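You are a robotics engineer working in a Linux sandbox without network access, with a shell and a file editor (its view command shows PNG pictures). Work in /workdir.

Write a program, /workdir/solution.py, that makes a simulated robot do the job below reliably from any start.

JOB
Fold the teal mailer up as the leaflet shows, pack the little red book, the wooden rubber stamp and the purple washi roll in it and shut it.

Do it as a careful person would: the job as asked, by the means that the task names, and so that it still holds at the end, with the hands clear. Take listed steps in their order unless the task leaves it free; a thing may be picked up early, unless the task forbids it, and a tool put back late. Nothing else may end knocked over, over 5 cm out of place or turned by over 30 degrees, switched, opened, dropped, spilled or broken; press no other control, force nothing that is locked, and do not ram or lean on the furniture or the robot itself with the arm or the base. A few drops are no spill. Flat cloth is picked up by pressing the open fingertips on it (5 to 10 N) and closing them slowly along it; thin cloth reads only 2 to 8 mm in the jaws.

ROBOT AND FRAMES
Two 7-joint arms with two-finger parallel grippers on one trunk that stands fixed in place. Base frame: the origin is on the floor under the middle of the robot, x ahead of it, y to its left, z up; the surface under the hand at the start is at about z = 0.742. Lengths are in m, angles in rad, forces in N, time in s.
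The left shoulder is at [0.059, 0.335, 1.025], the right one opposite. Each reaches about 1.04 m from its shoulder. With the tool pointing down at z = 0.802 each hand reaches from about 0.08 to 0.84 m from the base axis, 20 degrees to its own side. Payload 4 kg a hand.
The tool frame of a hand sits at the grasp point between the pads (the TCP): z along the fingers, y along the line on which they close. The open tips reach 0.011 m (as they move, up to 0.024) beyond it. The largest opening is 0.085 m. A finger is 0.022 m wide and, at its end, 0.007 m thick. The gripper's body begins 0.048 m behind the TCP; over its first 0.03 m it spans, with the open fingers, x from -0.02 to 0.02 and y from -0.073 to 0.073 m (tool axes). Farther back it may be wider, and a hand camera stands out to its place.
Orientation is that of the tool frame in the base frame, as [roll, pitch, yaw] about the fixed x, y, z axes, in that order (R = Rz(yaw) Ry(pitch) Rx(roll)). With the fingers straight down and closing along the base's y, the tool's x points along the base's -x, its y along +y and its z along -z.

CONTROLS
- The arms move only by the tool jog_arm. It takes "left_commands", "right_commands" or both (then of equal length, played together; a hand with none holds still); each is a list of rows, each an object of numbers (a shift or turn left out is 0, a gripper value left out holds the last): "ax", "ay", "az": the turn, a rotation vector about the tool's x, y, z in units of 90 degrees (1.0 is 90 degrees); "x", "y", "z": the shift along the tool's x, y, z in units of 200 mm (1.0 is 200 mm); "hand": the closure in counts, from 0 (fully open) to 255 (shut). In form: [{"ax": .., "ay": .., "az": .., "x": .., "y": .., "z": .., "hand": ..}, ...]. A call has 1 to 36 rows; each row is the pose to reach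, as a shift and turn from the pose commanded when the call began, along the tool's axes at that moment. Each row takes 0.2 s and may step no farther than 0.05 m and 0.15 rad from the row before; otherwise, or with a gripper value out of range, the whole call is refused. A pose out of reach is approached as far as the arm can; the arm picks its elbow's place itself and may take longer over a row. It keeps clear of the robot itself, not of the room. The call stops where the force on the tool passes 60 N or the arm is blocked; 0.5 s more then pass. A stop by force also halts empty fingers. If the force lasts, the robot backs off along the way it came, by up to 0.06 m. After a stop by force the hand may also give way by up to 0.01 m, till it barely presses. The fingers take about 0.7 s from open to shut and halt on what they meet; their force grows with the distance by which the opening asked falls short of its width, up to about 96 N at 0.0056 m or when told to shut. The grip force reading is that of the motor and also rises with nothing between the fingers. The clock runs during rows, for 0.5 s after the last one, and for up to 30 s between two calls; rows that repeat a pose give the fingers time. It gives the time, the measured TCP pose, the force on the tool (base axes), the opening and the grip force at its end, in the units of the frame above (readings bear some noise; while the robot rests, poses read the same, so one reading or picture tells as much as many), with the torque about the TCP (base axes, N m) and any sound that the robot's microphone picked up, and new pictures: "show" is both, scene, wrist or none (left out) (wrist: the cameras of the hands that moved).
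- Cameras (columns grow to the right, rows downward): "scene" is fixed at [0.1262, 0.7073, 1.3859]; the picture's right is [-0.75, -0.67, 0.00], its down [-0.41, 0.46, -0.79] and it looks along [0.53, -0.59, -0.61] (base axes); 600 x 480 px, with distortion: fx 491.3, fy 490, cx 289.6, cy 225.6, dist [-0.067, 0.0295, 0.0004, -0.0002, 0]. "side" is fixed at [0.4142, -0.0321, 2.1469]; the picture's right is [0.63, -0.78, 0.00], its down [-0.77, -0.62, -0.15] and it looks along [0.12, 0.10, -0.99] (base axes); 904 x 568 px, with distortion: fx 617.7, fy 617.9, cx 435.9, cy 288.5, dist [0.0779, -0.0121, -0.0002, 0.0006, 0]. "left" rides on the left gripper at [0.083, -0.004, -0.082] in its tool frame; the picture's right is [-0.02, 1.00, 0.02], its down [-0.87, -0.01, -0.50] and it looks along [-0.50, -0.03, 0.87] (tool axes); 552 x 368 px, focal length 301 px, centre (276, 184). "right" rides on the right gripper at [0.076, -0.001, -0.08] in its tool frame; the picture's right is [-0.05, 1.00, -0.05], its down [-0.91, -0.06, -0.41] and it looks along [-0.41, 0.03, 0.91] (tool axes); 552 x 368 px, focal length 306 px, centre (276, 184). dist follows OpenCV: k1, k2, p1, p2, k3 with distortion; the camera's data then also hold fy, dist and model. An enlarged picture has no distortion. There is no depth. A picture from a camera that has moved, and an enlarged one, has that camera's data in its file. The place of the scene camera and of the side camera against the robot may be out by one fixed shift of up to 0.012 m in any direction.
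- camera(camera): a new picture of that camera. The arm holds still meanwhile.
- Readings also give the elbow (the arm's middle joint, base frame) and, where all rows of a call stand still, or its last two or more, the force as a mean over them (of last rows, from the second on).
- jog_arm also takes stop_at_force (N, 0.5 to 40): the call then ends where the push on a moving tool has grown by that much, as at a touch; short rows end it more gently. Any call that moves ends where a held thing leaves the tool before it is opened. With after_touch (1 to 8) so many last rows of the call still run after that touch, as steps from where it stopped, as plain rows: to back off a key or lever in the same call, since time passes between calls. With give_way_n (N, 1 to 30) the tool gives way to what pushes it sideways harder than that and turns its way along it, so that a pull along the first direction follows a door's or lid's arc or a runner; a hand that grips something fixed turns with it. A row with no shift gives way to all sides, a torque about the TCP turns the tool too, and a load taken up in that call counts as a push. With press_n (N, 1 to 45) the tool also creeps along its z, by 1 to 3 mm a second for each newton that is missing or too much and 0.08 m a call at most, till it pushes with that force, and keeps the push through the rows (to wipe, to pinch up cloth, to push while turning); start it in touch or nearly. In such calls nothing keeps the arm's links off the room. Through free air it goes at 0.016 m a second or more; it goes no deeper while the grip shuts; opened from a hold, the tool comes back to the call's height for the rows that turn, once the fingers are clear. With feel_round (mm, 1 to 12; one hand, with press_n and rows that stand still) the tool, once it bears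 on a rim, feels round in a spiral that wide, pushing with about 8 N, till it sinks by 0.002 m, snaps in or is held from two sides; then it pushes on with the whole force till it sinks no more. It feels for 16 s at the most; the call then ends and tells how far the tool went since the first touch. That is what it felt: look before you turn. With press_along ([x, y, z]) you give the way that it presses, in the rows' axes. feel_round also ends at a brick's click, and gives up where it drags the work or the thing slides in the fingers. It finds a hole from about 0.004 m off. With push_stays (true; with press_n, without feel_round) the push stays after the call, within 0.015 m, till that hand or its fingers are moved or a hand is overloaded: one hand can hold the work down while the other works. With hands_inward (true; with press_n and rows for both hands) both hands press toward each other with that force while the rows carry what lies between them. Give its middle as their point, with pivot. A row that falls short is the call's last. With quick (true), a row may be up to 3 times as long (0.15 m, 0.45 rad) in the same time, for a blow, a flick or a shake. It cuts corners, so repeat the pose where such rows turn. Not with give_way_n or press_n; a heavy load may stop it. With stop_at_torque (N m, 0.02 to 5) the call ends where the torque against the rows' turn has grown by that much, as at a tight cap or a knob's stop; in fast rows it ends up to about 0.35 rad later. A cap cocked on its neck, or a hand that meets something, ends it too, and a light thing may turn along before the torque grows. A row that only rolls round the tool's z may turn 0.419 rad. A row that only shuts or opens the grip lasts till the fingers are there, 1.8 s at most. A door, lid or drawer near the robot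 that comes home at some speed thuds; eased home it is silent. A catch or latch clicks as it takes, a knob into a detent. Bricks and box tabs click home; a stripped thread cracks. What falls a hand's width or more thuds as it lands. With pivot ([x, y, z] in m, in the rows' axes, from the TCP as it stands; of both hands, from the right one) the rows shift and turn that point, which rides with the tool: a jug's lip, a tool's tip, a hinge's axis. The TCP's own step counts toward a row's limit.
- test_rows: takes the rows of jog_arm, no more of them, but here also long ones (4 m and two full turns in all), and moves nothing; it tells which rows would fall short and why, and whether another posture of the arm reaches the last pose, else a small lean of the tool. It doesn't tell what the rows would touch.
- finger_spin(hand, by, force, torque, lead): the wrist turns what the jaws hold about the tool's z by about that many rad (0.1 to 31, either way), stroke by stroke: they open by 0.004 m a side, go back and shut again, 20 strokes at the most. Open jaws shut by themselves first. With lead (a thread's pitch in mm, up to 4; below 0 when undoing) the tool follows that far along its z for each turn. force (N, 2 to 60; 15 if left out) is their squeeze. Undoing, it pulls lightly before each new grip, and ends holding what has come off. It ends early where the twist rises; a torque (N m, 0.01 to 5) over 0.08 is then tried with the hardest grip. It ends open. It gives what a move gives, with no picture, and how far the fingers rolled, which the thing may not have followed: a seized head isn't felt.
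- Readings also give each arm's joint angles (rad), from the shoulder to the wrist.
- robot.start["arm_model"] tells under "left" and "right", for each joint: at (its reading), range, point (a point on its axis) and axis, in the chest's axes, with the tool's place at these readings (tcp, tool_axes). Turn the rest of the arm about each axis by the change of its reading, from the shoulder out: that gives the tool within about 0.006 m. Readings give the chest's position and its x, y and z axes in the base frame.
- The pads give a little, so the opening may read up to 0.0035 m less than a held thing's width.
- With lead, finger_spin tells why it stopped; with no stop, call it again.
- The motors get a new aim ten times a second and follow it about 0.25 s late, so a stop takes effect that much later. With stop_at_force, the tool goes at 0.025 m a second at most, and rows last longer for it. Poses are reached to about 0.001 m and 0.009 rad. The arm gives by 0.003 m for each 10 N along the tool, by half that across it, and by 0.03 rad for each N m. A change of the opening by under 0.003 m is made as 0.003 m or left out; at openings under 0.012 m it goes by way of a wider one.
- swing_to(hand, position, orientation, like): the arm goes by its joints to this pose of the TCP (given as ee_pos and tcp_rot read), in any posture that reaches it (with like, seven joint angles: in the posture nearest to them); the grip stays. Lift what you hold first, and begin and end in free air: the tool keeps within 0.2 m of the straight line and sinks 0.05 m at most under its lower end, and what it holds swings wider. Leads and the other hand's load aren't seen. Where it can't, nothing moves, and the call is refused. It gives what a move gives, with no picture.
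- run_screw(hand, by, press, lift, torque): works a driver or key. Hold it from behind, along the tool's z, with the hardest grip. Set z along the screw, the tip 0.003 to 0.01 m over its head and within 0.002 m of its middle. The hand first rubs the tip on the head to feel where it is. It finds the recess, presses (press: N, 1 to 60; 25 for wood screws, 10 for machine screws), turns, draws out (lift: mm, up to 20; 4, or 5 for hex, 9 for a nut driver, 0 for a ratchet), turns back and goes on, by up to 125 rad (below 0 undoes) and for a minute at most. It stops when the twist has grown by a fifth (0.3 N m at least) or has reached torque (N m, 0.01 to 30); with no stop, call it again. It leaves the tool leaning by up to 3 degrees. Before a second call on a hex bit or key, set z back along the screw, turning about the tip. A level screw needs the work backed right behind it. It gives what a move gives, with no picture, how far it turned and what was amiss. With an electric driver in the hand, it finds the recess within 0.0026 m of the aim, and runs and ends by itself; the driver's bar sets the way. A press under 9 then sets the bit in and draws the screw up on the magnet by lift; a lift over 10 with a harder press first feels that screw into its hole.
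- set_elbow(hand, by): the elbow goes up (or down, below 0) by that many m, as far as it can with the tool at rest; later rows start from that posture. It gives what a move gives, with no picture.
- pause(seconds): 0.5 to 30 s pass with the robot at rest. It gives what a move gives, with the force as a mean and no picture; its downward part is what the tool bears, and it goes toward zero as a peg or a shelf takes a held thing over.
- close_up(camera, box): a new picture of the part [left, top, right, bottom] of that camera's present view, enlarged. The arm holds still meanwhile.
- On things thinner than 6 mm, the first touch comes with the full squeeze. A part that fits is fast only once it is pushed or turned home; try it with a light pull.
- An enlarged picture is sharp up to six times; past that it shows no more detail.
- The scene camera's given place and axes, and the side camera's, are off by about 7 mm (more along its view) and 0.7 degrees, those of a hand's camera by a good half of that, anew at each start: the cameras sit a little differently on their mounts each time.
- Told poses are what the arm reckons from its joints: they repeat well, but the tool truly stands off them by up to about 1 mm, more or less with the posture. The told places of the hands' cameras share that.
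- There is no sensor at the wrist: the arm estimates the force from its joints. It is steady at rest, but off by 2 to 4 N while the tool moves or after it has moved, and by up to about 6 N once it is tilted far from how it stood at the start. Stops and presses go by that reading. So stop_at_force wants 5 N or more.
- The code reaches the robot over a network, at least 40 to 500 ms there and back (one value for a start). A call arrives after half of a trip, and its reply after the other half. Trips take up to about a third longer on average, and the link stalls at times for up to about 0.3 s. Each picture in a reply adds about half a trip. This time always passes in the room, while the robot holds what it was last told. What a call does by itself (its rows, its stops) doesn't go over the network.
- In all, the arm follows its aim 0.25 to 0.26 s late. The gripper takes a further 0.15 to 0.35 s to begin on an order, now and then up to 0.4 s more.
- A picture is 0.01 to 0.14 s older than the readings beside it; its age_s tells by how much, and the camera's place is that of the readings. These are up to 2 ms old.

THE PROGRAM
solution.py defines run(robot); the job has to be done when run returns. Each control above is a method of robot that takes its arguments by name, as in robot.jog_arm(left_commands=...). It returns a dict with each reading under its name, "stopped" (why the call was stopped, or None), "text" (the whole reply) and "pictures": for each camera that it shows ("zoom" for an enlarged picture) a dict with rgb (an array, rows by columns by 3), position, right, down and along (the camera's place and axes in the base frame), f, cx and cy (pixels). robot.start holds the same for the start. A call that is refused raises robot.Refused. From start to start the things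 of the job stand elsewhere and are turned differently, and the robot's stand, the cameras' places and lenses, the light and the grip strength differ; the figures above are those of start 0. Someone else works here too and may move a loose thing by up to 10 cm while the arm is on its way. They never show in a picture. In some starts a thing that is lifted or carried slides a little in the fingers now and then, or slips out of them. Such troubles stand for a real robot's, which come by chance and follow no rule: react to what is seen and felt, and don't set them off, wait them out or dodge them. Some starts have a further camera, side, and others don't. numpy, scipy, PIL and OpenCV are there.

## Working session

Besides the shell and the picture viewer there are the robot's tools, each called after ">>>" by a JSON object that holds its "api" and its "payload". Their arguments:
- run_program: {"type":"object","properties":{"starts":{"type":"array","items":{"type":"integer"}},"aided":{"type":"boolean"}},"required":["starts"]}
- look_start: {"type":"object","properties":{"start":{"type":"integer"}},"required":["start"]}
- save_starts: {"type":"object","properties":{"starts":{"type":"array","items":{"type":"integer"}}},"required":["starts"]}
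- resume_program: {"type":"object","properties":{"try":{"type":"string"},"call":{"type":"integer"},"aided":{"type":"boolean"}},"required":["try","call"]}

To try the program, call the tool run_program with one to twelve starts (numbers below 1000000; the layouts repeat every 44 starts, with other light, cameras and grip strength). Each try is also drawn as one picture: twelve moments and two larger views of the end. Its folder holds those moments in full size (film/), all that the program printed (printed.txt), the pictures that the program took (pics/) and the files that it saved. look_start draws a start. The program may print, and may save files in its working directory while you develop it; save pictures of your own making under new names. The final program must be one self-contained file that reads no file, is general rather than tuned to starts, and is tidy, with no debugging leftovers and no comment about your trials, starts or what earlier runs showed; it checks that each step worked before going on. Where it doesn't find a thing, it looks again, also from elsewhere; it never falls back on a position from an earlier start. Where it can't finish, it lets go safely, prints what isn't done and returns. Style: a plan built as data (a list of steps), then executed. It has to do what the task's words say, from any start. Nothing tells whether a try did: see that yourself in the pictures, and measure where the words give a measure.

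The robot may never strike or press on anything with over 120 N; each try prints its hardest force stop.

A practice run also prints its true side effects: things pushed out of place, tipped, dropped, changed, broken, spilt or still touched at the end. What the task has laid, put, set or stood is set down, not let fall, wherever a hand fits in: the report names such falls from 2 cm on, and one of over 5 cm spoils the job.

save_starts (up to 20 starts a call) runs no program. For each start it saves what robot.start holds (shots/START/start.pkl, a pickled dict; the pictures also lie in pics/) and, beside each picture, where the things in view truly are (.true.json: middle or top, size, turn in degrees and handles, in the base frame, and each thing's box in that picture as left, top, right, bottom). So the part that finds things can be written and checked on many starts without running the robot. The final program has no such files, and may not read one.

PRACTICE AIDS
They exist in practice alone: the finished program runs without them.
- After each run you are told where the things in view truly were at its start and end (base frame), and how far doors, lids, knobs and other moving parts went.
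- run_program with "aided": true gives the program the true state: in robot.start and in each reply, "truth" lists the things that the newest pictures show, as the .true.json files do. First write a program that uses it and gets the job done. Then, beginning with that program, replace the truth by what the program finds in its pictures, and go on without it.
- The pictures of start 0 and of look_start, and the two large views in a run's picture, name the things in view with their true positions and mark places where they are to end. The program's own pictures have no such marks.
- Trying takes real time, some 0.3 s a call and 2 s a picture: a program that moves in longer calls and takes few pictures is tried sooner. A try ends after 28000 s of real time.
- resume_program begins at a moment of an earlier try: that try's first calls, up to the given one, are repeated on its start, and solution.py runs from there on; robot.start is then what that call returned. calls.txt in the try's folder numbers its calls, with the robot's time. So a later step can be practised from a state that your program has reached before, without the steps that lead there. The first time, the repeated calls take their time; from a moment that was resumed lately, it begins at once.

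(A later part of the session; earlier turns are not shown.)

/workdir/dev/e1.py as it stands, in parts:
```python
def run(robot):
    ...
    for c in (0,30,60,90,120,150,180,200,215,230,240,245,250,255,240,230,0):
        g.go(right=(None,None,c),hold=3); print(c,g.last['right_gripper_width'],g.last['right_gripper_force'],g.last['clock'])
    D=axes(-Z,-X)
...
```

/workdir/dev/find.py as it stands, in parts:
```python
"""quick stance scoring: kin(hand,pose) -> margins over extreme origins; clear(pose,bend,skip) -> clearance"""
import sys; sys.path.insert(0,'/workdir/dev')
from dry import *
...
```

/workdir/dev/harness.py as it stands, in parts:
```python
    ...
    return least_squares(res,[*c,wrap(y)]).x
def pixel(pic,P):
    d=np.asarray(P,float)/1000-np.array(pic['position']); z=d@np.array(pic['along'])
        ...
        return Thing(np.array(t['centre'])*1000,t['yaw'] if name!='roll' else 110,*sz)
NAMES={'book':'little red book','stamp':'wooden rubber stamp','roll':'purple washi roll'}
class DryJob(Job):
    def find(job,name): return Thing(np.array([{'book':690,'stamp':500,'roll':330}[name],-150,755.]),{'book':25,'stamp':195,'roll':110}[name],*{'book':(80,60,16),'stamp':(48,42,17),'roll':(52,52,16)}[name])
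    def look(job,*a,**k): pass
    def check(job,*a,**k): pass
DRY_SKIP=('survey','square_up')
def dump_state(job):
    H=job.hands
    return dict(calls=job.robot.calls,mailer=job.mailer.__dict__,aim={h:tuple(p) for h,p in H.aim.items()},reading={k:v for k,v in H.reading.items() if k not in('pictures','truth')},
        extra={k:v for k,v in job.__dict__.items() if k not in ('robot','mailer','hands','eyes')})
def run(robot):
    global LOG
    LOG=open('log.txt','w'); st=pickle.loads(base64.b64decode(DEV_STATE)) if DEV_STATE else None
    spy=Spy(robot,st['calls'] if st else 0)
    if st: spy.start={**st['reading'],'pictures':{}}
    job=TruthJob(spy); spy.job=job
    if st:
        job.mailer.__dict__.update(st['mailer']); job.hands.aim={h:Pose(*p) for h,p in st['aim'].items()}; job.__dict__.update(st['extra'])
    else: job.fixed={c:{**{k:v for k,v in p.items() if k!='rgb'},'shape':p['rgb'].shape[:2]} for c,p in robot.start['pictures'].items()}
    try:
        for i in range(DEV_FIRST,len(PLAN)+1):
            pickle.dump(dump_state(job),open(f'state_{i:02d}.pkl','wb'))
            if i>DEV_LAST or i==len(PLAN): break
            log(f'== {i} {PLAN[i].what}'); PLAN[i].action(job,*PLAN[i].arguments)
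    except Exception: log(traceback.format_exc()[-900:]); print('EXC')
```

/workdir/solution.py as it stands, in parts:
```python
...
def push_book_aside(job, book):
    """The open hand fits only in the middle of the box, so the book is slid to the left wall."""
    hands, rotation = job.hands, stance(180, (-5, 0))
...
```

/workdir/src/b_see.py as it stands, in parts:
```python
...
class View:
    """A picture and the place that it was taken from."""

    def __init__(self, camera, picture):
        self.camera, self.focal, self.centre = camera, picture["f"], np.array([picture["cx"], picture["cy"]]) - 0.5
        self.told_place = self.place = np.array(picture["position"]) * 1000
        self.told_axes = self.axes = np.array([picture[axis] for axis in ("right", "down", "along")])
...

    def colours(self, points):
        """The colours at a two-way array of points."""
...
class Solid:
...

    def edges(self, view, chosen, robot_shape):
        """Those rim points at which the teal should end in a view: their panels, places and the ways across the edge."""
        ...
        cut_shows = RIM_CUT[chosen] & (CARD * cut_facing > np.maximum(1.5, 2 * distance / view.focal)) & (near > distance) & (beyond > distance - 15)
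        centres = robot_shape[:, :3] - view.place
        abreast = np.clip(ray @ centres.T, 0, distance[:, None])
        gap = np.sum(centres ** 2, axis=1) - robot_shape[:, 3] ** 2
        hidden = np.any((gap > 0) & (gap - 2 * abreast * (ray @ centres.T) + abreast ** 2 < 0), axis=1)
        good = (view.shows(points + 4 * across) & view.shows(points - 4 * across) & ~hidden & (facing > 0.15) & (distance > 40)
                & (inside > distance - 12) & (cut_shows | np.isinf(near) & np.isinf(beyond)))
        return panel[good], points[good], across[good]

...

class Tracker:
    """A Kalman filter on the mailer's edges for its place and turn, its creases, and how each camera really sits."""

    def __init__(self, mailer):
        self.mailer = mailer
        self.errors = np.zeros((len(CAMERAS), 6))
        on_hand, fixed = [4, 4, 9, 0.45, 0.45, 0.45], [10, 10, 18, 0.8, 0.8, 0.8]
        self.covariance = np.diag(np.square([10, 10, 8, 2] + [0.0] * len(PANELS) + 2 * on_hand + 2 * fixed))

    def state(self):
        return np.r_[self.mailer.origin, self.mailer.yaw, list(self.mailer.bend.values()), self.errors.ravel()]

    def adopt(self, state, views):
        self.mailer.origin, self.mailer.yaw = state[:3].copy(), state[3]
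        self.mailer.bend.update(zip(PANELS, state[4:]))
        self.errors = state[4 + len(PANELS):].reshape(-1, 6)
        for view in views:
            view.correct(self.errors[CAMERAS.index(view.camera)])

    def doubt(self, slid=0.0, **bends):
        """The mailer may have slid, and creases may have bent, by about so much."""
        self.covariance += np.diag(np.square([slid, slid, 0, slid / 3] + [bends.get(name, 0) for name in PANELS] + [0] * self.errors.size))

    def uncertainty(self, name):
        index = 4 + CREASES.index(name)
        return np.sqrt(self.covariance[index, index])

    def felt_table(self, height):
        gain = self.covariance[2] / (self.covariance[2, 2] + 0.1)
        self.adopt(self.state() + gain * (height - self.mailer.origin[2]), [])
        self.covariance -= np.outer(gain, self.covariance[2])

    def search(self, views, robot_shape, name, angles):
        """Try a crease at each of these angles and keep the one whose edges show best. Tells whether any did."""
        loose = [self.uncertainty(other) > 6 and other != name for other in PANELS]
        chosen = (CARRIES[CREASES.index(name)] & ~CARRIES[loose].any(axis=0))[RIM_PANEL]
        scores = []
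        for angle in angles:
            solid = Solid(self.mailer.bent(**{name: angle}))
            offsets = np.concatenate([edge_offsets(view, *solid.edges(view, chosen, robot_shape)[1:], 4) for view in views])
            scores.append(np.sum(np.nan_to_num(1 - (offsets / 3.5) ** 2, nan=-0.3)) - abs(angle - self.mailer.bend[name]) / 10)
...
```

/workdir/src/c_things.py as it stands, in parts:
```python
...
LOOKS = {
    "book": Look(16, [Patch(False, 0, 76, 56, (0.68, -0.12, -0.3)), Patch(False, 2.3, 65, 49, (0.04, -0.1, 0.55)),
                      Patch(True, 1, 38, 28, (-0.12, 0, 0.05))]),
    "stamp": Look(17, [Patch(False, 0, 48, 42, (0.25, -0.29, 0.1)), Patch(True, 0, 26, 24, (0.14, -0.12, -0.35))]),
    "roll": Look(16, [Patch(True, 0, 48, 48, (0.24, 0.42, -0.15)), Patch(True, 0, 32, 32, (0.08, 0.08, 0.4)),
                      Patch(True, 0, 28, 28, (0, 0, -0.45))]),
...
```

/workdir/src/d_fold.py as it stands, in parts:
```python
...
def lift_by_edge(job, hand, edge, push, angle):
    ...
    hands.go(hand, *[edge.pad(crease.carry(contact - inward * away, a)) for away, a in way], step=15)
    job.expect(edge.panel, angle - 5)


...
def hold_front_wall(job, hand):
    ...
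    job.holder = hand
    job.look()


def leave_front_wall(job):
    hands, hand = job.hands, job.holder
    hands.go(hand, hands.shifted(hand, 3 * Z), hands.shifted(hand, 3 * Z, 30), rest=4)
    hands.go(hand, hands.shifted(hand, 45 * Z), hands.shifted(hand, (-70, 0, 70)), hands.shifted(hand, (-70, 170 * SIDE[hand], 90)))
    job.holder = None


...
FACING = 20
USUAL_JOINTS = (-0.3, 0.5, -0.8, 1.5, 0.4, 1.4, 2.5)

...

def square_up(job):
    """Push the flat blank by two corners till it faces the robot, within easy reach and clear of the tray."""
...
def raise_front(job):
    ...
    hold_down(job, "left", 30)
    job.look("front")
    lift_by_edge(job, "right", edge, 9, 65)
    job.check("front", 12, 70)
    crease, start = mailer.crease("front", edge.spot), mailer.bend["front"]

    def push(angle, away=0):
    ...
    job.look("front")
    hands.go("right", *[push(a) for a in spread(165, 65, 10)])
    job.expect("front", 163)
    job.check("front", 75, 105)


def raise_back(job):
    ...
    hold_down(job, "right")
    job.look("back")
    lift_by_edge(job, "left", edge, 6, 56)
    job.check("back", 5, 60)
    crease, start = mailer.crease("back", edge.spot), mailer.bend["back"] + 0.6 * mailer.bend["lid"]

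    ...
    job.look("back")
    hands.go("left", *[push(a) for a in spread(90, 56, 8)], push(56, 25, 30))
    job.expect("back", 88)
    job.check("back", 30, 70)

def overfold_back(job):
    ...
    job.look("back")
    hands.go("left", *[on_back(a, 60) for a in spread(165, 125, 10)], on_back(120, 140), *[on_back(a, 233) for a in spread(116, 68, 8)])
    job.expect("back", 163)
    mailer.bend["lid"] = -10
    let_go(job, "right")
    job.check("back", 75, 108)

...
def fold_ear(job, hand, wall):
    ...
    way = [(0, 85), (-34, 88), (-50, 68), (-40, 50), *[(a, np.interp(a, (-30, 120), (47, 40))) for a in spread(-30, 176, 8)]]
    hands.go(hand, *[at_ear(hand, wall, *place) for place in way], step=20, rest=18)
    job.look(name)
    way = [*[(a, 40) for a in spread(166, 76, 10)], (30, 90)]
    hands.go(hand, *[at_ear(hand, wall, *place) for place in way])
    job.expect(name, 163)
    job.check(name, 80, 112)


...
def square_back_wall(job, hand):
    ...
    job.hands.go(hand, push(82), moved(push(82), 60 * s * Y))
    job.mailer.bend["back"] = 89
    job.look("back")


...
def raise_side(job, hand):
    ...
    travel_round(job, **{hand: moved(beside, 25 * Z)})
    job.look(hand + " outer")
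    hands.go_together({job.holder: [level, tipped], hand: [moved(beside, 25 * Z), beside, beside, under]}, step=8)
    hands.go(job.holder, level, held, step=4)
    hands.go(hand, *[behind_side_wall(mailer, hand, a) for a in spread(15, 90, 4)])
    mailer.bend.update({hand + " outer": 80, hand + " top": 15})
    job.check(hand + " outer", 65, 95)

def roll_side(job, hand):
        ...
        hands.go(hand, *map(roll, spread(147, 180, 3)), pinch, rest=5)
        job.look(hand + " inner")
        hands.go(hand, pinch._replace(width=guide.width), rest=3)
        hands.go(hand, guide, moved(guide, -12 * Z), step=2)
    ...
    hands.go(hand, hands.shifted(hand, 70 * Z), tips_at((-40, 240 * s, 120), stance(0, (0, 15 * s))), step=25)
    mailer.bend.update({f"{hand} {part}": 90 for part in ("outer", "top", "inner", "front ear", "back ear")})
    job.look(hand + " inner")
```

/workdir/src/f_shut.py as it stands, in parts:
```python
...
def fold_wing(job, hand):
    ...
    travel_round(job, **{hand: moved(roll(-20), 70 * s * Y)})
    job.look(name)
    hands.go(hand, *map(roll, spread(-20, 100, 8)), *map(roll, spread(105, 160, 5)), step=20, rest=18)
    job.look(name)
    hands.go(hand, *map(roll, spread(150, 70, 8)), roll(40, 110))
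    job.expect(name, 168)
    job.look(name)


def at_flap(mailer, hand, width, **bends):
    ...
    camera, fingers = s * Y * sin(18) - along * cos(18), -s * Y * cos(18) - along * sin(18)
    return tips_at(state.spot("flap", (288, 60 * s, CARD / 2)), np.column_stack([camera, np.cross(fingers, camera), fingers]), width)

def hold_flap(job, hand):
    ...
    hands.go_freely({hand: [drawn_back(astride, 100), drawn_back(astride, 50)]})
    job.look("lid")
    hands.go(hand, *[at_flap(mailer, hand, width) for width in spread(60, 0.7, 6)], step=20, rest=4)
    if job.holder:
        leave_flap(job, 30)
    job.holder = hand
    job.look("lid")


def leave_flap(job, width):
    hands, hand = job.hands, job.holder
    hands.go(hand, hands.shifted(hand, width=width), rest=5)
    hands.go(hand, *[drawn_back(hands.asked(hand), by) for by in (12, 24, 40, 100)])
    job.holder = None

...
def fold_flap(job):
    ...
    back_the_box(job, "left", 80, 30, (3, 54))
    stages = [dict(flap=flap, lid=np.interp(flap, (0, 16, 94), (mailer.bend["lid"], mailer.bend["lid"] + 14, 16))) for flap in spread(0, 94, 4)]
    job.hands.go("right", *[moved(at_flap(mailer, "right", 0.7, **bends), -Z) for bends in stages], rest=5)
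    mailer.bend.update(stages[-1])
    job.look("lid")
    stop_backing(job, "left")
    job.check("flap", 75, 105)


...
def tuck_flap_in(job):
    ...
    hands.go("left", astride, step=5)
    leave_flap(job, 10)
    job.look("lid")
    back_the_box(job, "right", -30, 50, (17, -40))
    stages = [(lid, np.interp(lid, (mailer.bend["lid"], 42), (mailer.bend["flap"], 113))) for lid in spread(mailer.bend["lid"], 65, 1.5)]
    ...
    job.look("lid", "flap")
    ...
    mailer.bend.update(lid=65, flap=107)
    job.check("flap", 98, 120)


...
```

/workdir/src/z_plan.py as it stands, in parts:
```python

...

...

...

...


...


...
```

```bash
cd /workdir && cp -r src /tmp/src_aided && cp dev/harness.py /tmp/src_aided/harness.txt && python3 - <<'E'
import sys; sys.path.insert(0,'dev'); from ed import *
print(open('dev/ed.py').read())
f='src/b_see.py'
sub(f,"""        good = (view.shows(points + 4 * across) & view.shows(points - 4 * across) & ~hidden & (facing > 0.15) & (distance > 40)
                & (inside > distance - 12) & (cut_shows | np.isinf(near) & np.isinf(beyond)))
""","""        good = (view.shows(points + 4 * across) & view.shows(points - 4 * across) & ~view.blocked(points)
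                & (facing > 0.15) & (np.hypot(facing, cut_facing) > 0.4) & (distance > 40)
                & (inside > distance - 12) & (cut_shows | np.isinf(near) & np.isinf(beyond)))
""","""        centres = robot_shape[:, :3] - view.place
        abreast = np.clip(ray @ centres.T, 0, distance[:, None])
        gap = np.sum(centres ** 2, axis=1) - robot_shape[:, 3] ** 2
        hidden = np.any((gap > 0) & (gap - 2 * abreast * (ray @ centres.T) + abreast ** 2 < 0), axis=1)
""","","def edges(self, view, chosen, robot_shape):","def edges(self, view, chosen=slice(None)):",
'''    """A picture and the place that it was taken from."""

    def __init__(self, camera, picture):
        self.camera, self.focal, self.centre = camera, picture["f"], np.array([picture["cx"], picture["cy"]]) - 0.5
''','''    """A picture, the place that it was taken from, and balls that cover the robot as it stood then."""

    def __init__(self, camera, picture, arms):
        self.camera, self.arms = camera, arms
        self.focal, self.centre = picture["f"], np.array([picture["cx"], picture["cy"]]) - 0.5
''','''    def colours(self, points):''','''    def blocked(self, points):
        """Whether the robot may be in the way of each line of sight."""
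        centres, sights = self.arms[:, :3] - self.place, points - self.place
        along = unit(sights) @ centres.T
        abreast = np.clip(along, 0, np.linalg.norm(sights, axis=1, keepdims=True))
        gap = np.sum(centres ** 2, axis=1) - self.arms[:, 3] ** 2
        return np.any((gap > 0) & (gap - 2 * abreast * along + abreast ** 2 < 0), axis=1)

    def card_evidence(self):
        """Far points all over the picture, and for each how much speaks for card on the way there."""
        pixels = np.stack(np.meshgrid(*[np.arange(8, size - 4, 18) for size in self.size]), axis=-1).reshape(-1, 2)
        points = self.place + 900 * np.column_stack([(pixels - self.centre) / self.focal, np.ones(len(pixels))]) @ self.axes
        evidence = teal(self.colours(points[None])[0]) - 0.5
        return points, evidence * ((evidence > 0) | ~self.blocked(points))

    def colours(self, points):''',
'''    def edges(self''','''    def overlap(self, views, evidence):
        return sum(np.isfinite(self.first_hit(view.place, points)) @ weight for view, (points, weight) in zip(views, evidence))

    def edges(self''')
s=open(f).read(); s=s[:s.index('class Tracker:')]+'''class Tracker:
    """A Kalman filter on the mailer's edges for its place and turn, its creases, and how each camera really sits."""

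    BENDS = slice(4, 4 + len(PANELS))

    def __init__(self, mailer):
        self.mailer = mailer
        self.errors = np.zeros((len(CAMERAS), 6))
        on_hand, fixed = [4, 4, 9, 0.45, 0.45, 0.45], [10, 10, 18, 0.8, 0.8, 0.8]
        self.covariance = np.diag(np.square([30, 30, 8, 3] + [0.0] * len(PANELS) + 2 * on_hand + 2 * fixed))

    def state(self):
        return np.r_[self.mailer.origin, self.mailer.yaw, list(self.mailer.bend.values()), self.errors.ravel()]

    def adopt(self, state, views):
        self.mailer.origin, self.mailer.yaw = state[:3].copy(), state[3]
        self.mailer.bend.update(zip(PANELS, state[self.BENDS]))
        self.errors = state[self.BENDS.stop:].reshape(-1, 6)
        for view in views:
            view.correct(self.errors[CAMERAS.index(view.camera)])

    def may_have_slid(self, by):
        self.covariance[:4, :4] += np.diag(np.square([by, by, 0, by / 3]))

    def may_have_bent(self, name, by):
        index = 4 + CREASES.index(name)
        self.covariance[index] = self.covariance[:, index] = 0
        self.covariance[index, index] = by ** 2

    def firm_rims(self):
        """The rim points that hang on no crease whose angle is still to be found."""
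        return ~CARRIES[np.diag(self.covariance)[self.BENDS] > 36].any(axis=0)[RIM_PANEL]

    def felt_table(self, height):
        gain = self.covariance[2] / (self.covariance[2, 2] + 0.1)
        self.adopt(self.state() + gain * (height - self.mailer.origin[2]), [])
        self.covariance -= np.outer(gain, self.covariance[2])

    def search_place(self, views):
        """Find the mailer again, by the area that it covers, after it has slid far."""
        evidence, state = [view.card_evidence() for view in views], self.state()

        def misfit(change):
            self.mailer.origin, self.mailer.yaw = state[:3] + (*change[:2], 0), state[3] + change[2] / 3
            return np.linalg.norm(change) / 10 - Solid(self.mailer).overlap(views, evidence)

        tries = [minimize(misfit, np.zeros(3), method="Nelder-Mead", options=dict(initial_simplex=np.eye(4, 3) * by, xatol=1, fatol=1)) for by in (40, -40)]
        misfit(min(tries, key=lambda found: found.fun).x)
        self.may_have_slid(10)

    def search_bend(self, views, name):
        """Try a crease at all angles and keep the one that shows best, unless nothing shows at any."""
        self.may_have_bent(name, 3)
        chosen, evidence = CARRIES[CREASES.index(name)][RIM_PANEL] & self.firm_rims(), [view.card_evidence() for view in views]
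        expected, scores, overlaps = self.mailer.bend[name], [], []
        angles = np.r_[expected, np.arange(min(-50 if "ear" in name else 0, expected - 25), expected + 25, 2.5)]
        for angle in angles:
            solid = Solid(self.mailer.bent(**{name: angle}))
            offsets = np.concatenate([edge_offsets(view, *solid.edges(view, chosen)[1:], 4) for view in views])
            scores.append(np.sum(np.nan_to_num(1 - (offsets / 3.5) ** 2, nan=-0.3)))
            overlaps.append(solid.overlap(views, evidence))
        surprise = ramp(np.abs(angles - expected), 0, 30)
        merit = scores * (1 - surprise / 2) - 8 * np.sqrt(surprise) + np.minimum(0, np.subtract(overlaps, max(overlaps)) + 8)
        self.mailer.bend[name] = angles[np.argmax(merit)]

    def fit(self, views, tolerances, trial=False):
        """Draw the estimate to the edges in the views. Tells what share of the edges then lies where it should."""
        prior, chosen = self.state(), self.firm_rims()
        for tolerance in tolerances:
            solid, information, pull, found = Solid(self.mailer), 0 * self.covariance, 0 * prior, []
            for view in views:
                panel, points, across = solid.edges(view, chosen)
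                offsets = edge_offsets(view, points, across, 2.5 * tolerance)
                seen = np.isfinite(offsets)
                leverage = solid.leverage(view, panel[seen], points[seen], across[seen])
                weight = 1 / (1 + (offsets[seen] / tolerance) ** 2) ** 2 / (2 + seen.sum() / 40)
                information += leverage.T * weight @ leverage
                pull += leverage.T * weight @ (offsets[seen] + leverage @ (self.state() - prior))
                found.extend(seen)
            covariance = np.linalg.solve(np.eye(len(prior)) + self.covariance @ information, self.covariance)
            self.adopt(prior + covariance @ pull, views)
        if not trial:
            self.covariance = (covariance + covariance.T) / 2
        return (sum(found) + 10) / (len(found) + 10)

    def follow(self, views, worked):
        """Bring the estimate up to date after work on these creases."""
        for name in worked:
            self.may_have_bent(name, 10)
        before = self.state()
        if self.fit(views, (5, 4, 3, 2), trial=True) < 0.6:
            self.adopt(before, views)
            self.search_place(views)
            before = self.state()
            self.fit(views, (5, 4, 3, 2), trial=True)
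        for name in worked:
            self.search_bend(views, name)
            before[4 + CREASES.index(name)] = self.mailer.bend[name]
        self.adopt(before, views)
        return self.fit(views, (5, 4, 3, 2, 1.5, 1, 1))


def arm_shape(hand, pose, elbow):
    """Balls that cover an arm and its hand, as rows of centre and radius."""
    half, end = pose.width / 2, tip_reach(pose.width)
    pairs = [(0, half + 5, end - 7, 15), (0, half + 6, end - 20, 15), (0, half + 7, end - 33, 16), (0, half + 17, end - 46, 24),
             (0, half / 2 + 44, -52, 24), (0, 58, -75, 26), (0, half / 2 + 10, -52, 26), (58, 22, -146, 34)]
    balls = [(x, s * y, z, radius) for x, y, z, radius in pairs for s in (1, -1)]
    balls += [(0, 0, z, 50) for z in range(-100, -340, -35)] + [(83, 0, -92, 28), (-42, 0, -98, 28)]
    balls = [(*(pose.tcp + pose.rotation @ ball[:3]), ball[3]) for ball in np.array(balls)]
    for joint in ((59, 335 * SIDE[hand], 1025), pose.tcp - 310 * pose.rotation[:, 2]):
        balls += [(*centre, 56) for centre in np.linspace(joint, elbow, 11)]
    return np.array(balls)


class Eyes:
    """Takes pictures and keeps track of the mailer in them."""

    def __init__(self, robot, hands):
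        self.robot, self.hands, self.mailer = robot, hands, hands.mailer
        self.tracker = Tracker(self.mailer)
        self.first = {camera: self.view(camera, picture) for camera, picture in robot.start["pictures"].items() if camera in CAMERAS}

    def arms(self):
        return np.vstack([arm_shape(hand, self.hands.read_pose(hand), np.array(self.hands.reading[hand + "_elbow"]) * 1000) for hand in SIDE])

    def view(self, camera, picture=None):
        view = View(camera, picture or self.robot.camera(camera=camera)["pictures"][camera], self.arms())
        view.correct(self.tracker.errors[CAMERAS.index(camera)])
        return view

    def close_ups(self):
        """An enlarged picture of the mailer from the fixed camera that sees most of it, if one sees enough."""
        solid, seen = Solid(self.mailer), {}
        for camera in self.first.keys() - SIDE.keys():
            view = self.first[camera]
            view.arms = self.arms()
            view.correct(self.tracker.errors[CAMERAS.index(camera)])
            seen[view] = view.pixels(solid.edges(view)[1])
        view = max(seen, key=lambda view: len(seen[view]))
        if len(seen[view]) < 20:
            return []
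        half = view.size * min(0.5, np.max((np.ptp(seen[view], axis=0) / 2 + 25) / view.size))
        middle = np.clip((seen[view].min(axis=0) + seen[view].max(axis=0)) / 2, half, view.size - half)
        box = [int(value) for value in (*(middle - half), *(middle + half))]
        return [self.view(view.camera, self.robot.close_up(camera=view.camera, box=box)["pictures"]["zoom"])]

    def look(self, worked, slid, locked):
        self.tracker.may_have_slid(slid)
        for name in PANELS:
            raised = any(abs(self.mailer.bend[crease]) > 5 for crease in PANELS if hangs_on(name, crease))
            self.tracker.may_have_bent(name, 2.5 if raised and name not in locked else 0)
        return self.tracker.follow(self.close_ups() + [self.view(hand) for hand in SIDE], worked)
'''
open(f,'w').write(s)
sub('src/c_things.py','2.3, 65, 49','2.3, 63.5, 48','Patch(True, 0, 48, 48','Patch(True, 0, 47, 47')

f='src/d_fold.py'
sub(f,'''    job.look("front")
    lift_by_edge(job, "right", edge, 9, 65)
    job.check("front", 12, 70)
''','''    job.look()
    start_crease(job, "right", edge, 9, 65, 14)
''','''    job.look("front")
    hands.go("right", *[push(a) for a in spread(165, 65, 10)])
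    job.expect("front", 163)
    job.check("front", 75, 105)
''','''    hands.go("right", *[push(a) for a in spread(165, 65, 10)])
    mailer.bend.update({"front": 92, "left front ear": -44, "right front ear": -44})
    job.check("front", 72, 110)
''','''    job.look("back")
    lift_by_edge(job, "left", edge, 6, 56)
    job.check("back", 5, 60)
''','''    job.look()
    start_crease(job, "left", edge, 6, 56, 5)
''','''    job.look("back")
    hands.go("left", *[push(a) for a in spread(90, 56, 8)], push(56, 25, 30))
    job.expect("back", 88)
''','''    hands.go("left", *[push(a) for a in spread(90, 56, 8)], push(56, 25, 30))
    mailer.bend["back"] = 44
''','''    job.look("back")
    hands.go("left", by_flap(start, (30, 0, 0))''','''    job.look()
    hands.go("left", by_flap(start, (30, 0, 0))''','''    job.look("back")
    hands.go("left", *[on_back(a, 60) for a in spread(165''','''    hands.go("left", *[on_back(a, 60) for a in spread(165''','''    job.expect("back", 163)
    mailer.bend["lid"] = -10
''','''    mailer.bend.update({"back": 96, "lid": -10, "left back ear": -45, "right back ear": -45})
''','''job.check("back", 75, 108)''','''job.check("back", 70, 110)''','''    job.expect(edge.panel, angle - 5)
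''','''

def start_crease(job, hand, edge, push, angle, enough):
    """Lift a flat panel till it stays far enough off the table for a finger to get behind it."""
    for harder in (0, 2, 4):
        lift_by_edge(job, hand, edge, push + harder, angle + 2 * harder)
        job.mailer.bend[edge.panel] = 2 * enough
        if job.stands(edge.panel, enough, 70):
            return
        travel(job, 100, **{hand: edge.beside(8, 15)})
    raise Failed(f"the {edge.panel} wall would not lift")
''','''    hands.go(hand, *[at_ear(hand, wall, *place) for place in way], step=20, rest=18)
    job.look(name)
    way = [*[(a, 40) for a in spread(166, 76, 10)], (30, 90)]
    hands.go(hand, *[at_ear(hand, wall, *place) for place in way])
    job.expect(name, 163)
    job.check(name, 80, 112)
''','''    back = [*[(a, 40) for a in spread(166, 76, 10)], (30, 90)]
    for _ in range(2):
        hands.go(hand, *[at_ear(hand, wall, *place) for place in way], step=20, rest=22)
        hands.go(hand, *[at_ear(hand, wall, *place) for place in back])
        job.mailer.bend[name] = 97
        if job.stands(name, 60, 130):
            return
    raise Failed(f"the {name} would not stay in")
''','''    job.look("back")
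    job.hands.go(hand, *[push(a) for a in spread(68''','''    job.look()
    job.hands.go(hand, *[push(a) for a in spread(68''','''    job.mailer.bend["back"] = 89
    job.look("back")
''','''    job.mailer.bend["back"] = 89
    job.check("back", 78, 100)
''','''    job.look(hand + " outer")
''','''    job.look()
''','''{hand + " outer": 80, hand + " top": 15})
    job.check(hand + " outer", 65, 95)''','''{hand + " outer": 85, hand + " top": 6, hand + " inner": 6})
    job.check(hand + " outer", 55, 115)''','''        job.look(hand + " inner")
        hands.go(hand, pinch._replace''','''        job.lock({"front": 90, **{f"{hand} {part}": 90 for part in ("outer", "front ear", "back ear")}, hand + " top": 73, hand + " inner": 107})
        job.look()
        hands.go(hand, pinch._replace''','''        job.look(hand + " inner")
        hands.go(hand, guide, guide''','''        hands.go(hand, hands.asked(hand), rest=4)
        hands.go(hand, guide, guide''','''    mailer.bend.update({f"{hand} {part}": 90 for part in ("outer", "top", "inner", "front ear", "back ear")})
    job.look(hand + " inner")
''','''    job.lock({hand + " top": 90, hand + " inner": 90})
    job.look()
''')
s=open(f).read(); a=s.index('USUAL_JOINTS = '); b=s.index('def square_up'); s=s[:a].rstrip('\n')+'\n\n\n'+s[b:]; open(f,'w').write(s)

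f='src/f_shut.py'
sub(f,'''    job.look(name)
    hands.go(hand, *map(roll, spread(-20, 100, 8)), *map(roll, spread(105, 160, 5)), step=20, rest=18)
    job.look(name)
    hands.go(hand, *map(roll, spread(150, 70, 8)), roll(40, 110))
    job.expect(name, 168)
    job.look(name)
''','''    job.look()
    for _ in range(2):
        hands.go(hand, *map(roll, spread(-20, 100, 8)), *map(roll, spread(105, 160, 5)), step=20, rest=24)
        hands.go(hand, *map(roll, spread(150, 70, 8)), roll(40, 110))
        mailer.bend[name] = 93
        if job.stands(name, 84, 120):
            return
    job.check(name, 78, 120)
''','(288, 60 * s','(293, 60 * s','''    job.holder = hand
    job.look("lid")
''','''    job.holder = hand
    job.look()
''','''    job.look("lid")
    hands.go(hand, *[at_flap''','''    job.look()
    hands.go(hand, *[at_flap''','''    hands, hand = job.hands, job.holder
    hands.go(hand, hands.shifted(hand, width=width), rest=5)
    hands.go(hand, *[drawn_back(hands.asked(hand), by) for by in (12, 24, 40, 100)])
''','''    """Draw the fingers off over the flap's corner, away from the wing."""
    hands, hand = job.hands, job.holder
    along = job.mailer.crease("flap").along(job.mailer.bend["flap"])
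    hands.go(hand, hands.shifted(hand, width=width), rest=5)
    hands.go(hand, *[moved(drawn_back(hands.asked(hand), by), min(by, 20) * along) for by in (8, 16, 24, 40, 100)])
''','''    job.look("lid")
    job.hands.go(hand, backing''','''    job.look()
    job.hands.go(hand, backing''','''(0, 16, 94), (mailer.bend["lid"], mailer.bend["lid"] + 14, 16))) for flap in spread(0, 94, 4)]''','''(0, 16, 88), (mailer.bend["lid"], mailer.bend["lid"] + 14, 16))) for flap in spread(0, 88, 4)]''',
'''    mailer.bend.update(stages[-1])
    job.look("lid")
    stop_backing(job, "left")
    job.check("flap", 75, 105)
''','''    if job.hands.width("right") < CARD / 2:
        raise Failed("the tuck flap slipped out of the fingers")
    job.lock({"lid": 15, "flap": 89})
    stop_backing(job, "left")
    job.look()
    job.locked -= {"lid", "flap"}
''','''    leave_flap(job, 10)
    job.look("lid")
''','''    leave_flap(job, 10)
    job.look()
''','''    job.look("lid", "flap")
    hands.go("left", *[astride_ridge(mailer, lid, flap) for lid, flap in stages if lid >= 53])
    mailer.bend.update(lid=65, flap=107)
    job.check("flap", 98, 120)
''','''    if np.linalg.norm(hands.force("left")) > 22:
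        raise Failed("the lid is caught on the way down")
    mailer.bend.update(lid=50, flap=109)
    job.look()
    hands.go("left", *[astride_ridge(mailer, lid, flap) for lid, flap in stages if lid >= 53])
    mailer.bend.update(lid=64, flap=108)
    job.check("lid", 55, 75)
''','''    mailer.bend.update(lid=90, flap=90)
    job.look("lid")
''','''    mailer.bend.update(lid=86, flap=94)
    job.look()
''','''    job.look("lid")
    hands.go("left", moved(above, -35 * Z), step=5, rest=10)
    job.look("lid")
''','''    hands.go("left", moved(above, -35 * Z), step=5, rest=14)
    mailer.bend.update(lid=90, flap=90)
''','''    job.check("lid", 85, 95)''','''    job.check("lid", 86, 96)
    job.check("flap", 80, 110)''')
E
cat > src/e_pack.py <<'E'

# ---------------------------------------------------------------- packing

TRAY = 6.0
GATE = (-30, -265)
VIEWPOINTS = [(500, -50), (450, -300), (700, -50), (500, 200), (300, -50)]
Berth = namedtuple("Berth", "spot lean tilt give play")
BERTHS = {"book": Berth((4, 12), -5, 0, (-8, 2), 9), "stamp": Berth((-22, -24), 0, 3, (-8, 12), 2), "roll": Berth((28, -29), -11, 8, (-12, 1), 2.5)}


def spot_thing(job, name, view, around, reach):
    """Look for a thing that lies within reach of a place, and note it if it is there."""
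    thing = find_thing(view, LOOKS[name], np.array([*around[:2], job.mailer.origin[2] + TRAY]), reach)
    if thing.match > 0.6:
        job.things[name] = thing
    return thing.match > 0.6


def seek(job, name):
    """Look for a thing from high up, from one place after another."""
    for x, y in VIEWPOINTS:
        travel(job, 290, right=over(job.mailer.from_base((x, y, 0))[:2], stance(90 - job.mailer.yaw), OPEN, 290))
        if spot_thing(job, name, job.eyes.view("right"), (x, y - 100), 250):
            return
    raise Failed(f"the {name} is nowhere to be seen")


def astride_thing(job, name, height, width):
    """The right hand across a thing, with its camera clear of the lid's wing."""
    thing = job.things[name]
    spot = job.mailer.from_base(thing.top)[:2]
    camera = 70 + wrap(thing.yaw - job.mailer.yaw - 70, 180) if name != "roll" else 150
    now = stance_angles("right", job.hands.asked("right").rotation)[0]
    choices = [c for c in (camera, 45 + wrap(camera + 135)) if spot[1] + 105 * sin(c) < -170 or sin(c) <= 0]
    camera = min(choices, key=lambda c: abs(c - now) > 20)
    return over(spot, turn(Z, camera - 180) @ stance(180, (BERTHS[name].lean, 0)), width, height)


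def at_gate(pose, height):
    """The place beside the box where the right hand has room to turn."""
    return over(GATE, pose.rotation, pose.width, height)


def home_in(job, name):
    """Bring the open hand down over a thing, looking at each stage, till it is close above it."""
    hands, height = job.hands, 110
    for _ in range(8):
        goal = astride_thing(job, name, height, min(OPEN, job.things[name].width + 20))
        if np.trace(goal.rotation.T @ hands.asked("right").rotation) < 1 + 2 * cos(25):
            travel(job, max(110, hands.tips("right")[2]), right=at_gate(hands.asked("right"), 110))
            hands.go("right", at_gate(goal, 110))
        travel(job, min(110, hands.tips("right")[2]), right=goal)
        aimed = job.things[name]
        if not spot_thing(job, name, job.eyes.view("right"), aimed.top, 130):
            seek(job, name)
            travel(job, 290, right=at_gate(hands.asked("right"), 110))
        off = np.linalg.norm(job.things[name].top - aimed.top) + abs(wrap(job.things[name].yaw - aimed.yaw, 180))
        if height < 110 and off < 8:
            return
        height = 40 if off < 40 else 110
    raise Failed(f"the hand does not get over the {name}")


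def holds(job):
    hands = job.hands
    return hands.width("right") > hands.asked("right").width + 0.5 and hands.reading["right_gripper_force"] > 6


def take(job, name):
    """Grip a thing across its width and lift it. Tells whether that worked."""
    hands = job.hands
    home_in(job, name)
    width = job.things[name].width
    hands.go("right", astride_thing(job, name, 32, width + 10), rest=2)
    if not hands.go("right", astride_thing(job, name, TRAY + 3, width + 10), step=5, stop_at_force=8):
        hands.go("right", hands.shifted("right", 1.5 * Z))
    if hands.tips("right")[2] < TRAY + 12:
        for squeeze in (2, 5, 8):
            hands.go("right", hands.shifted("right", width=width - squeeze), rest=6)
            if holds(job) and hands.reading["right_gripper_force"] > 12:
                break
    job.depth = job.mailer.from_base(job.things[name].top)[2] - hands.tips("right")[2]
    hands.go("right", hands.shifted("right", 32 * Z), step=16)
    return holds(job)


def seat_in_hand(job, name):
    """Where the middle of the held thing's top is, from the fingertips; None if it is not there."""
    hands, mailer, known = job.hands, job.mailer, job.things[name]
    view = job.eyes.view("right")
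    seen = find_thing(view, LOOKS[name], mailer.to_base(hands.tips("right") + (job.depth - known.height) * Z), 44)
    if holds(job) and seen.match > 0.5:
        return mailer.from_base(view.place + (seen.top - view.place) * known.length / seen.length) - hands.tips("right")


def set_down(job, pose, clearance):
    """Lower the held thing till it touches, and let go."""
    hands = job.hands
    hands.go("right", moved(pose, -4 * Z), step=3, stop_at_force=5)
    hands.go("right", hands.shifted("right", width=min(OPEN, hands.width("right") + clearance)), rest=5)


def put_back(job, name):
    """Lay a thing that sits badly in the fingers where it came from."""
    hands = job.hands
    held = hands.asked("right")
    down = astride_thing(job, name, TRAY + 3, held.width)
    hands.go("right", at_gate(held, 100), at_gate(down, 50), moved(down, 40 * Z), moved(down, 25 * Z), step=25)
    if holds(job):
        set_down(job, down, 10)
    hands.go("right", hands.shifted("right", 50 * Z))


def pack(job, name):
    hands, berth = job.hands, BERTHS[name]
    for _ in range(5):
        if not take(job, name):
            continue
        held = hands.asked("right")
        down = over(berth.spot, turn(X, -berth.tilt) @ stance(180, (berth.lean, 0)), held.width, CARD + 3)
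        above = moved(down, (min(0, -15 - berth.spot[0]), 0, 95))
        if not (hands.go("right", at_gate(held, 42), at_gate(down, 42), step=25) and holds(job)):
            continue
        hands.go("right", moved(above, -180 * Y), above, step=25)
        seat = seat_in_hand(job, name)
        if seat is None or abs(seat[0] + np.clip(-seat[0], *berth.give)) > berth.play:
            put_back(job, name)
            continue
        down = moved(down, np.clip(-seat[0], *berth.give) * X)
        hands.go("right", moved(down, 78 * Z), moved(down, 14 * Z), step=25)
        set_down(job, down, 5)
        if name == "book":
            push_book_aside(job, job.things[name], tips_of(down)[0] + seat[0])
        above = above._replace(width=hands.asked("right").width)
        hands.go("right", hands.shifted("right", 60 * Z), above, step=25)
        job.look()
        hands.go("right", at_gate(above, 110))
        return
    raise Failed(f"the {name} could not be carried to the box")


def push_book_aside(job, book, x):
    """The open hand fits only in the middle of the box, so the book is slid to the left wall."""
    hands, rotation, x = job.hands, stance(180, (-5, 0)), np.clip(x, -4, 6)
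    stop = tips_at((0, 105, 25), stance(12, (0, 54)))
    hands.go("left", moved(stop, (0, 60, 90)), moved(stop, 30 * Y), stop)
    behind = over((x, BERTHS["book"].spot[1] - book.width / 2 - BACKING - 3), rotation, 0, CARD + 8)
    ahead = over((x, 13 - BACKING), rotation, 0, CARD + 8)
    hands.go("right", hands.shifted("right", 25 * Z), hands.shifted("right", 30 * Z), hands.shifted("right", 30 * Z, 0), rest=5)
    hands.go("right", moved(behind, 18 * Z), behind, ahead, moved(ahead, -8 * Y), step=8)
    hands.go("left", moved(stop, (0, 80, 60)))
E
python3 - <<'E'
import sys; sys.path.insert(0,'/workdir/dev'); from ed import *
f='/workdir/src/z_plan.py'; s=open(f).read(); s='''
# ---------------------------------------------------------------- the plan

TABLE = 742.0
USUAL_JOINTS = (-0.3, 0.5, -0.8, 1.5, 0.4, 1.4, 2.5)


class Job:
    """The robot and all that it knows of the work."""

    def __init__(self, robot):
        self.robot = robot
        self.mailer = Mailer((0, 0, TABLE))
        self.hands = Hands(robot, self.mailer)
        self.eyes = Eyes(robot, self.hands)
        self.things, self.tray, self.depth = {}, None, 0.0
        self.holder, self.locked = None, set()

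    def lock(self, bends):
        """These creases are now held at these angles."""
        self.mailer.bend.update(bends)
        self.locked |= bends.keys()

    def look(self, *worked, slid=None):
        return self.eyes.look(worked, slid or (1.5 if self.holder else 4), self.locked)

    def stands(self, name, least, most):
        self.look(name)
        return least <= self.mailer.bend[name] <= most

    def check(self, name, least, most):
        if not self.stands(name, least, most):
            raise Failed(f"the {name} panel stands at {self.mailer.bend[name]:.0f} degrees")


def stand_ready(job):
    """Bring an arm that starts in an odd posture to the usual one."""
    hands = job.hands
    for hand in SIDE:
        if np.abs(np.subtract(hands.reading[hand + "_joint angles"], USUAL_JOINTS)).max() > 1.4:
            hands.swing(hand, hands.asked(hand)._replace(rotation=stance(0)), USUAL_JOINTS[:6] + (-0.5,))


def find_mailer(job):
    """Find the flat blank in the first pictures, or else with the left hand's camera from above."""
    mailer, tracker, views = job.mailer, job.eyes.tracker, list(job.eyes.first.values())
    for viewpoint in [(560, 280), (560, 100), None]:
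        match, found, view = max(((*find_blank(view, TABLE), view) for view in views), key=lambda result: result[0])
        if match > 0.55:
            break
        if viewpoint is None:
            raise Failed("the blank is nowhere to be seen")
        travel(job, 330, left=over(viewpoint, stance(0), OPEN, 330))
        views = [job.eyes.view("left"), job.eyes.view("scene")]
    mailer.origin, mailer.yaw = found.origin, found.yaw
    tracker.fit([view], (6, 4, 3, 2, 1.5))
    tracker.fit([other for other in views if other is not view], (14, 12, 9, 6, 4, 3, 2, 1.5))


def find_things(job):
    for name in LOOKS:
        if not spot_thing(job, name, job.eyes.first["right"], (520, -170), 280):
            seek(job, name)
    job.tray = np.mean([thing.top for thing in job.things.values()], axis=0)


def survey(job):
    """See the blank from two sides with each hand, which shows how the cameras sit, and feel the table's height."""
    hands, mailer = job.hands, job.mailer
    sides = [(-50, 170, 200), (50, 0, 90)]
    for x, camera, height in sides:
        travel(job, height, **{hand: over((x, 150 * s), stance(-s * camera - mailer.yaw), OPEN, height) for hand, s in SIDE.items()})
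        if job.look(slid=0.1) < 0.7:
            raise Failed("the blank does not look as it should")
    hands.go_together({hand: [hands.shifted(hand, width=0), over((0, 140 * s), hands.asked(hand).rotation, 0, 16)] for hand, s in SIDE.items()}, rest=2)
    hands.go_together({hand: [hands.shifted(hand, -17 * Z)] for hand in SIDE}, step=4)
    for hand in SIDE:
        press(job, hand, 13)
    felt = np.mean([hands.tips(hand)[2] for hand in SIDE]) - CARD
    hands.go_together({hand: [hands.shifted(hand, 60 * Z)] for hand in SIDE}, step=20)
    job.eyes.tracker.felt_table(mailer.origin[2] + felt)


'''+s[s.index('Step = namedtuple'):]
s=s.replace('''    Step("find the blank", survey),
''','''    Step("bring the arms to their usual posture", stand_ready),
    Step("find the blank", find_mailer),
    Step("find the things to pack", find_things),
    Step("measure where the blank lies", survey),
''').replace('[490, 200, 0, 270]','[490, 200, 0, 295]').replace('Step("raise the back wall", overfold_back)','Step("crease the back wall", overfold_back)')
open(f,'w').write(s)
f='/workdir/dev/harness.py'; s=open(f).read(); s=s[:s.index('def pixel(')]+'''NAMES={'book':'little red book','stamp':'wooden rubber stamp','roll':'purple washi roll'}
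def pack_view(v): return {**v.__dict__,'rgb':cv2.imencode('.jpg',v.rgb.round().astype(np.uint8),[cv2.IMWRITE_JPEG_QUALITY,98,cv2.IMWRITE_JPEG_SAMPLING_FACTOR,cv2.IMWRITE_JPEG_SAMPLING_FACTOR_444])[1]}
JOB=[]; _follow=Tracker.follow; _find=find_thing; _seat=seat_in_hand; _place=Tracker.search_place
def truth_of(job):
    T=job.robot.T; p=true_pose(T,job.mailer)
    if p is None: return None
    m=job.mailer.bent(**{n:T[t]['now'] for n,t in TRUE.items() if t in T}); m.origin=np.array([*p[:2],job.true_z]); m.yaw=p[2]; return m
def follow(K,views,worked):
    if not JOB: return _follow(K,views,worked)
    job=JOB[0]; R=job.robot; m=job.mailer; t=truth_of(job); T=R.T; b=m.bent(); t0=time.process_time()
    pickle.dump(dict(state=K.state(),cov=K.covariance,views=[pack_view(v) for v in views],worked=worked,truth=t and t.__dict__),open(f'look_{R.calls:03d}.pkl','wb'))
    share=_follow(K,views,worked); o=[f"{R.calls}   LOOK moved{fmt([*b.from_base(m.origin)[:2],m.yaw-b.yaw],0)} {share:.2f}"]
    if t:
        e=[*t.from_base(m.origin)[:2],m.yaw-t.yaw]
        if np.abs(e).max()>1.2: o.append('ERR'+fmt(e))
        if abs(m.origin[2]-SHOWN.get('z',0))>.4: SHOWN['z']=m.origin[2]; o.append(f'zerr{m.origin[2]-t.origin[2]:.1f}')
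        if T['teal mailer']['tilt']>1: o.append(f"tilt {T['teal mailer']['tilt']}")
    for n in TRUE:
        e=m.bend[n]-t.bend[n] if t else 0
        if abs(m.bend[n]-SHOWN.get(n,0))>3 or abs(e-SHOWN.get(n+'e',0))>4: SHOWN.update({n:m.bend[n],n+'e':e}); o.append(f"{short(n)}={m.bend[n]:.0f}"+(f'[{t.bend[n]:.0f}]' if abs(e)>2.5 else ''))
    for k,n in NAMES.items():
        if t and n in T:
            c=t.from_base(np.array(T[n]['centre'])*1000)
            if abs(c[1])<100 and np.linalg.norm(c-SHOWN.get(k,0))>3: SHOWN[k]=c; o.append(k+fmt([*c,wrap(T[n]['yaw']-t.yaw,180)],0))
    if time.process_time()-t0>3: o.append(f'cpu{time.process_time()-t0:.0f}')
    log(*o); return share
def search_place(K,views): log('   LOST'); _place(K,views)
Tracker.follow=follow; Tracker.search_place=search_place
def find_thing(view,look,foot,reach):
    f=_find(view,look,foot,reach)
    if JOB:
        job=JOB[0]; R=job.robot; k=[k for k in LOOKS if LOOKS[k] is look][0]; t=R.T.get(NAMES[k])
        pickle.dump(dict(view=pack_view(view),name=k,foot=foot,reach=reach,truth=t),open(f'find_{R.calls:03d}_{k}.pkl','wb'))
        log(f"{R.calls}   FIND {k} {f.match:.2f} {fmt([*job.mailer.from_base(f.top),wrap(f.yaw-job.mailer.yaw,180)],0)} w{f.width:.1f}",*(['ERR'+fmt([*(f.top-np.array([*t['centre'][:2],t['foot_top_z'][1]])*1000)@job.mailer.axes,wrap(f.yaw-t['yaw'],180)*(k!='roll'),f.width-t['size'][1]*1000],0),f"tilt{t['tilt']}"*(t['tilt']>1)] if t else []))
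    return f
def seat_in_hand(job,name):
    s=_seat(job,name); t=JOB and job.robot.T.get(NAMES[name])
    log('   SEAT',s is not None and fmt(s),t and fmt(job.mailer.from_base(np.array([*t['centre'][:2],t['foot_top_z'][1]])*1000)-job.hands.tips('right'))); return s
class DryJob(Job):
    def look(job,*a,**k): return 1
    def stands(job,*a,**k): return True
DRY_SKIP=('find_mailer','square_up','find_things')
def dump_state(job):
    H=job.hands; K=job.eyes.tracker
    return dict(calls=job.robot.calls,mailer=job.mailer.__dict__,aim={h:tuple(p) for h,p in H.aim.items()},reading={k:v for k,v in H.reading.items() if k not in('pictures','truth')},
        errors=K.errors,cov=K.covariance,first={c:{**v.__dict__,'rgb':None} for c,v in job.eyes.first.items()},things={k:tuple(t) for k,t in job.things.items()},
        extra={k:v for k,v in job.__dict__.items() if k not in ('robot','mailer','hands','eyes','things')})
def run(robot):
    global LOG
    LOG=open('log.txt','w'); st=pickle.loads(base64.b64decode(DEV_STATE)) if DEV_STATE else None
    spy=Spy(robot,st['calls'] if st else 0)
    spy.start={**st['reading'],'pictures':{}} if st else {**robot.start,'pictures':{c:p for c,p in robot.start['pictures'].items() if c!='side' or DEV_SIDE}}
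    job=Job(spy); spy.job=job; JOB.append(job)
    if st:
        job.mailer.__dict__.update(st['mailer']); job.hands.aim={h:Pose(*p) for h,p in st['aim'].items()}; job.__dict__.update(st['extra']); job.things={k:Thing(*t) for k,t in st['things'].items()}
        job.eyes.tracker.errors=st['errors']; job.eyes.tracker.covariance=st['cov']
        for c,d in st['first'].items(): job.eyes.first[c]=v=View.__new__(View); v.__dict__.update(d)
    elif 'teal mailer' in spy.T: T=spy.T; job.true_z=(sum(T['teal mailer']['foot_top_z'])+T['teal mailer']['centre'][2])/3*1000-1.5
    try:
        for i in range(DEV_FIRST,len(PLAN)+1):
            pickle.dump(dump_state(job),open(f'state_{i:02d}.pkl','wb'))
            if i>DEV_LAST or i==len(PLAN): break
            log(f'== {i} {PLAN[i].what}'); PLAN[i].action(job,*PLAN[i].arguments)
    except Exception as e: log(traceback.format_exc()[-(200 if isinstance(e,Failed) else 900):]); print('EXC',i,e)
'''
open(f,'w').write(s)
sub('/workdir/dev/b2',"DEV_LAST={last}\\n","DEV_LAST={last}\\nDEV_SIDE={\"SIDE\" in os.environ}\\n")
E
sed -n 1,12p dev/dry.py | cut -c1-200; cat dev/d4
```

```text
def sub(path,*pairs):
    path='/workdir/'+path; s=open(path).read()
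    for a,b in zip(pairs[::2],pairs[1::2]):
        assert s.count(a)>=1,('missing',a); s=s.replace(a,b)
    open(path,'w').write(s)
def between(path,a,b,new):
    path='/workdir/'+path; s=open(path).read(); i=s.index(a); j=s.index(b,i) if b else len(s); open(path,'w').write(s[:i]+new+s[j:])

"""offline reach / clearance check: python3 dev/dry.py [x y yaw] ; uses solution.py's make_job/PLAN"""
import sys, pickle, numpy as np, importlib.util
from scipy.spatial.transform import Rotation as Rot
np.set_printoptions(precision=2,suppress=True,linewidth=170)
def load(path='/workdir/solution.py'):
    spec=importlib.util.spec_from_file_location('sol',path); S=importlib.util.module_from_spec(spec); spec.loader.exec_module(S); return S
S=load()
def rod(a,t):
    K=np.array([[0,-a[2],a[1]],[a[2],0,-a[0]],[-a[1],a[0],0]]); return np.eye(3)+np.sin(t)*K+(1-np.cos(t))*K@K
class Arm:
    def __init__(s,m,chest):
        s.at=np.array(m['at']); s.lim=np.array(m['range']); s.P=(np.array(m['point'])+chest)*1000; s.A=np.array(m['axis']); s.A/=np.linalg.norm(s.A,axis=1)[:,None]
#!/bin/bash
# [P="x y yaw;..."] dev/d4 first last
cd /workdir; IFS=';' read -ra A <<< "${P:-415 222 22;420 300 18;512 225 22;475 300 22}"
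for p in "${A[@]}"; do (python3 dev/dry.py $p $@ 2>&1 | grep -E "LIMIT|HANDS|TABLE|j6=|Error|^[0-9]" | sed -E 's/ [a-z ]+:-?[0-9]+\([^)]*\)//g' | awk '/^[0-9]/{h=$1;next}{print h,$0}' > "/tmp/d_$p.txt") & done; wait; for p in "${A[@]}"; do echo "-- $p"; cat "/tmp/d_$p.txt"; doneTraceback (most recent call last):
  File "<stdin>", line 159, in <module>
  File "/workdir/dev/ed.py", line 2, in sub
    path='/workdir/'+path; s=open(path).read()
                             ~~~~^^^^^^
FileNotFoundError: [Errno 2] No such file or directory: '/workdir//workdir/dev/b2'
```

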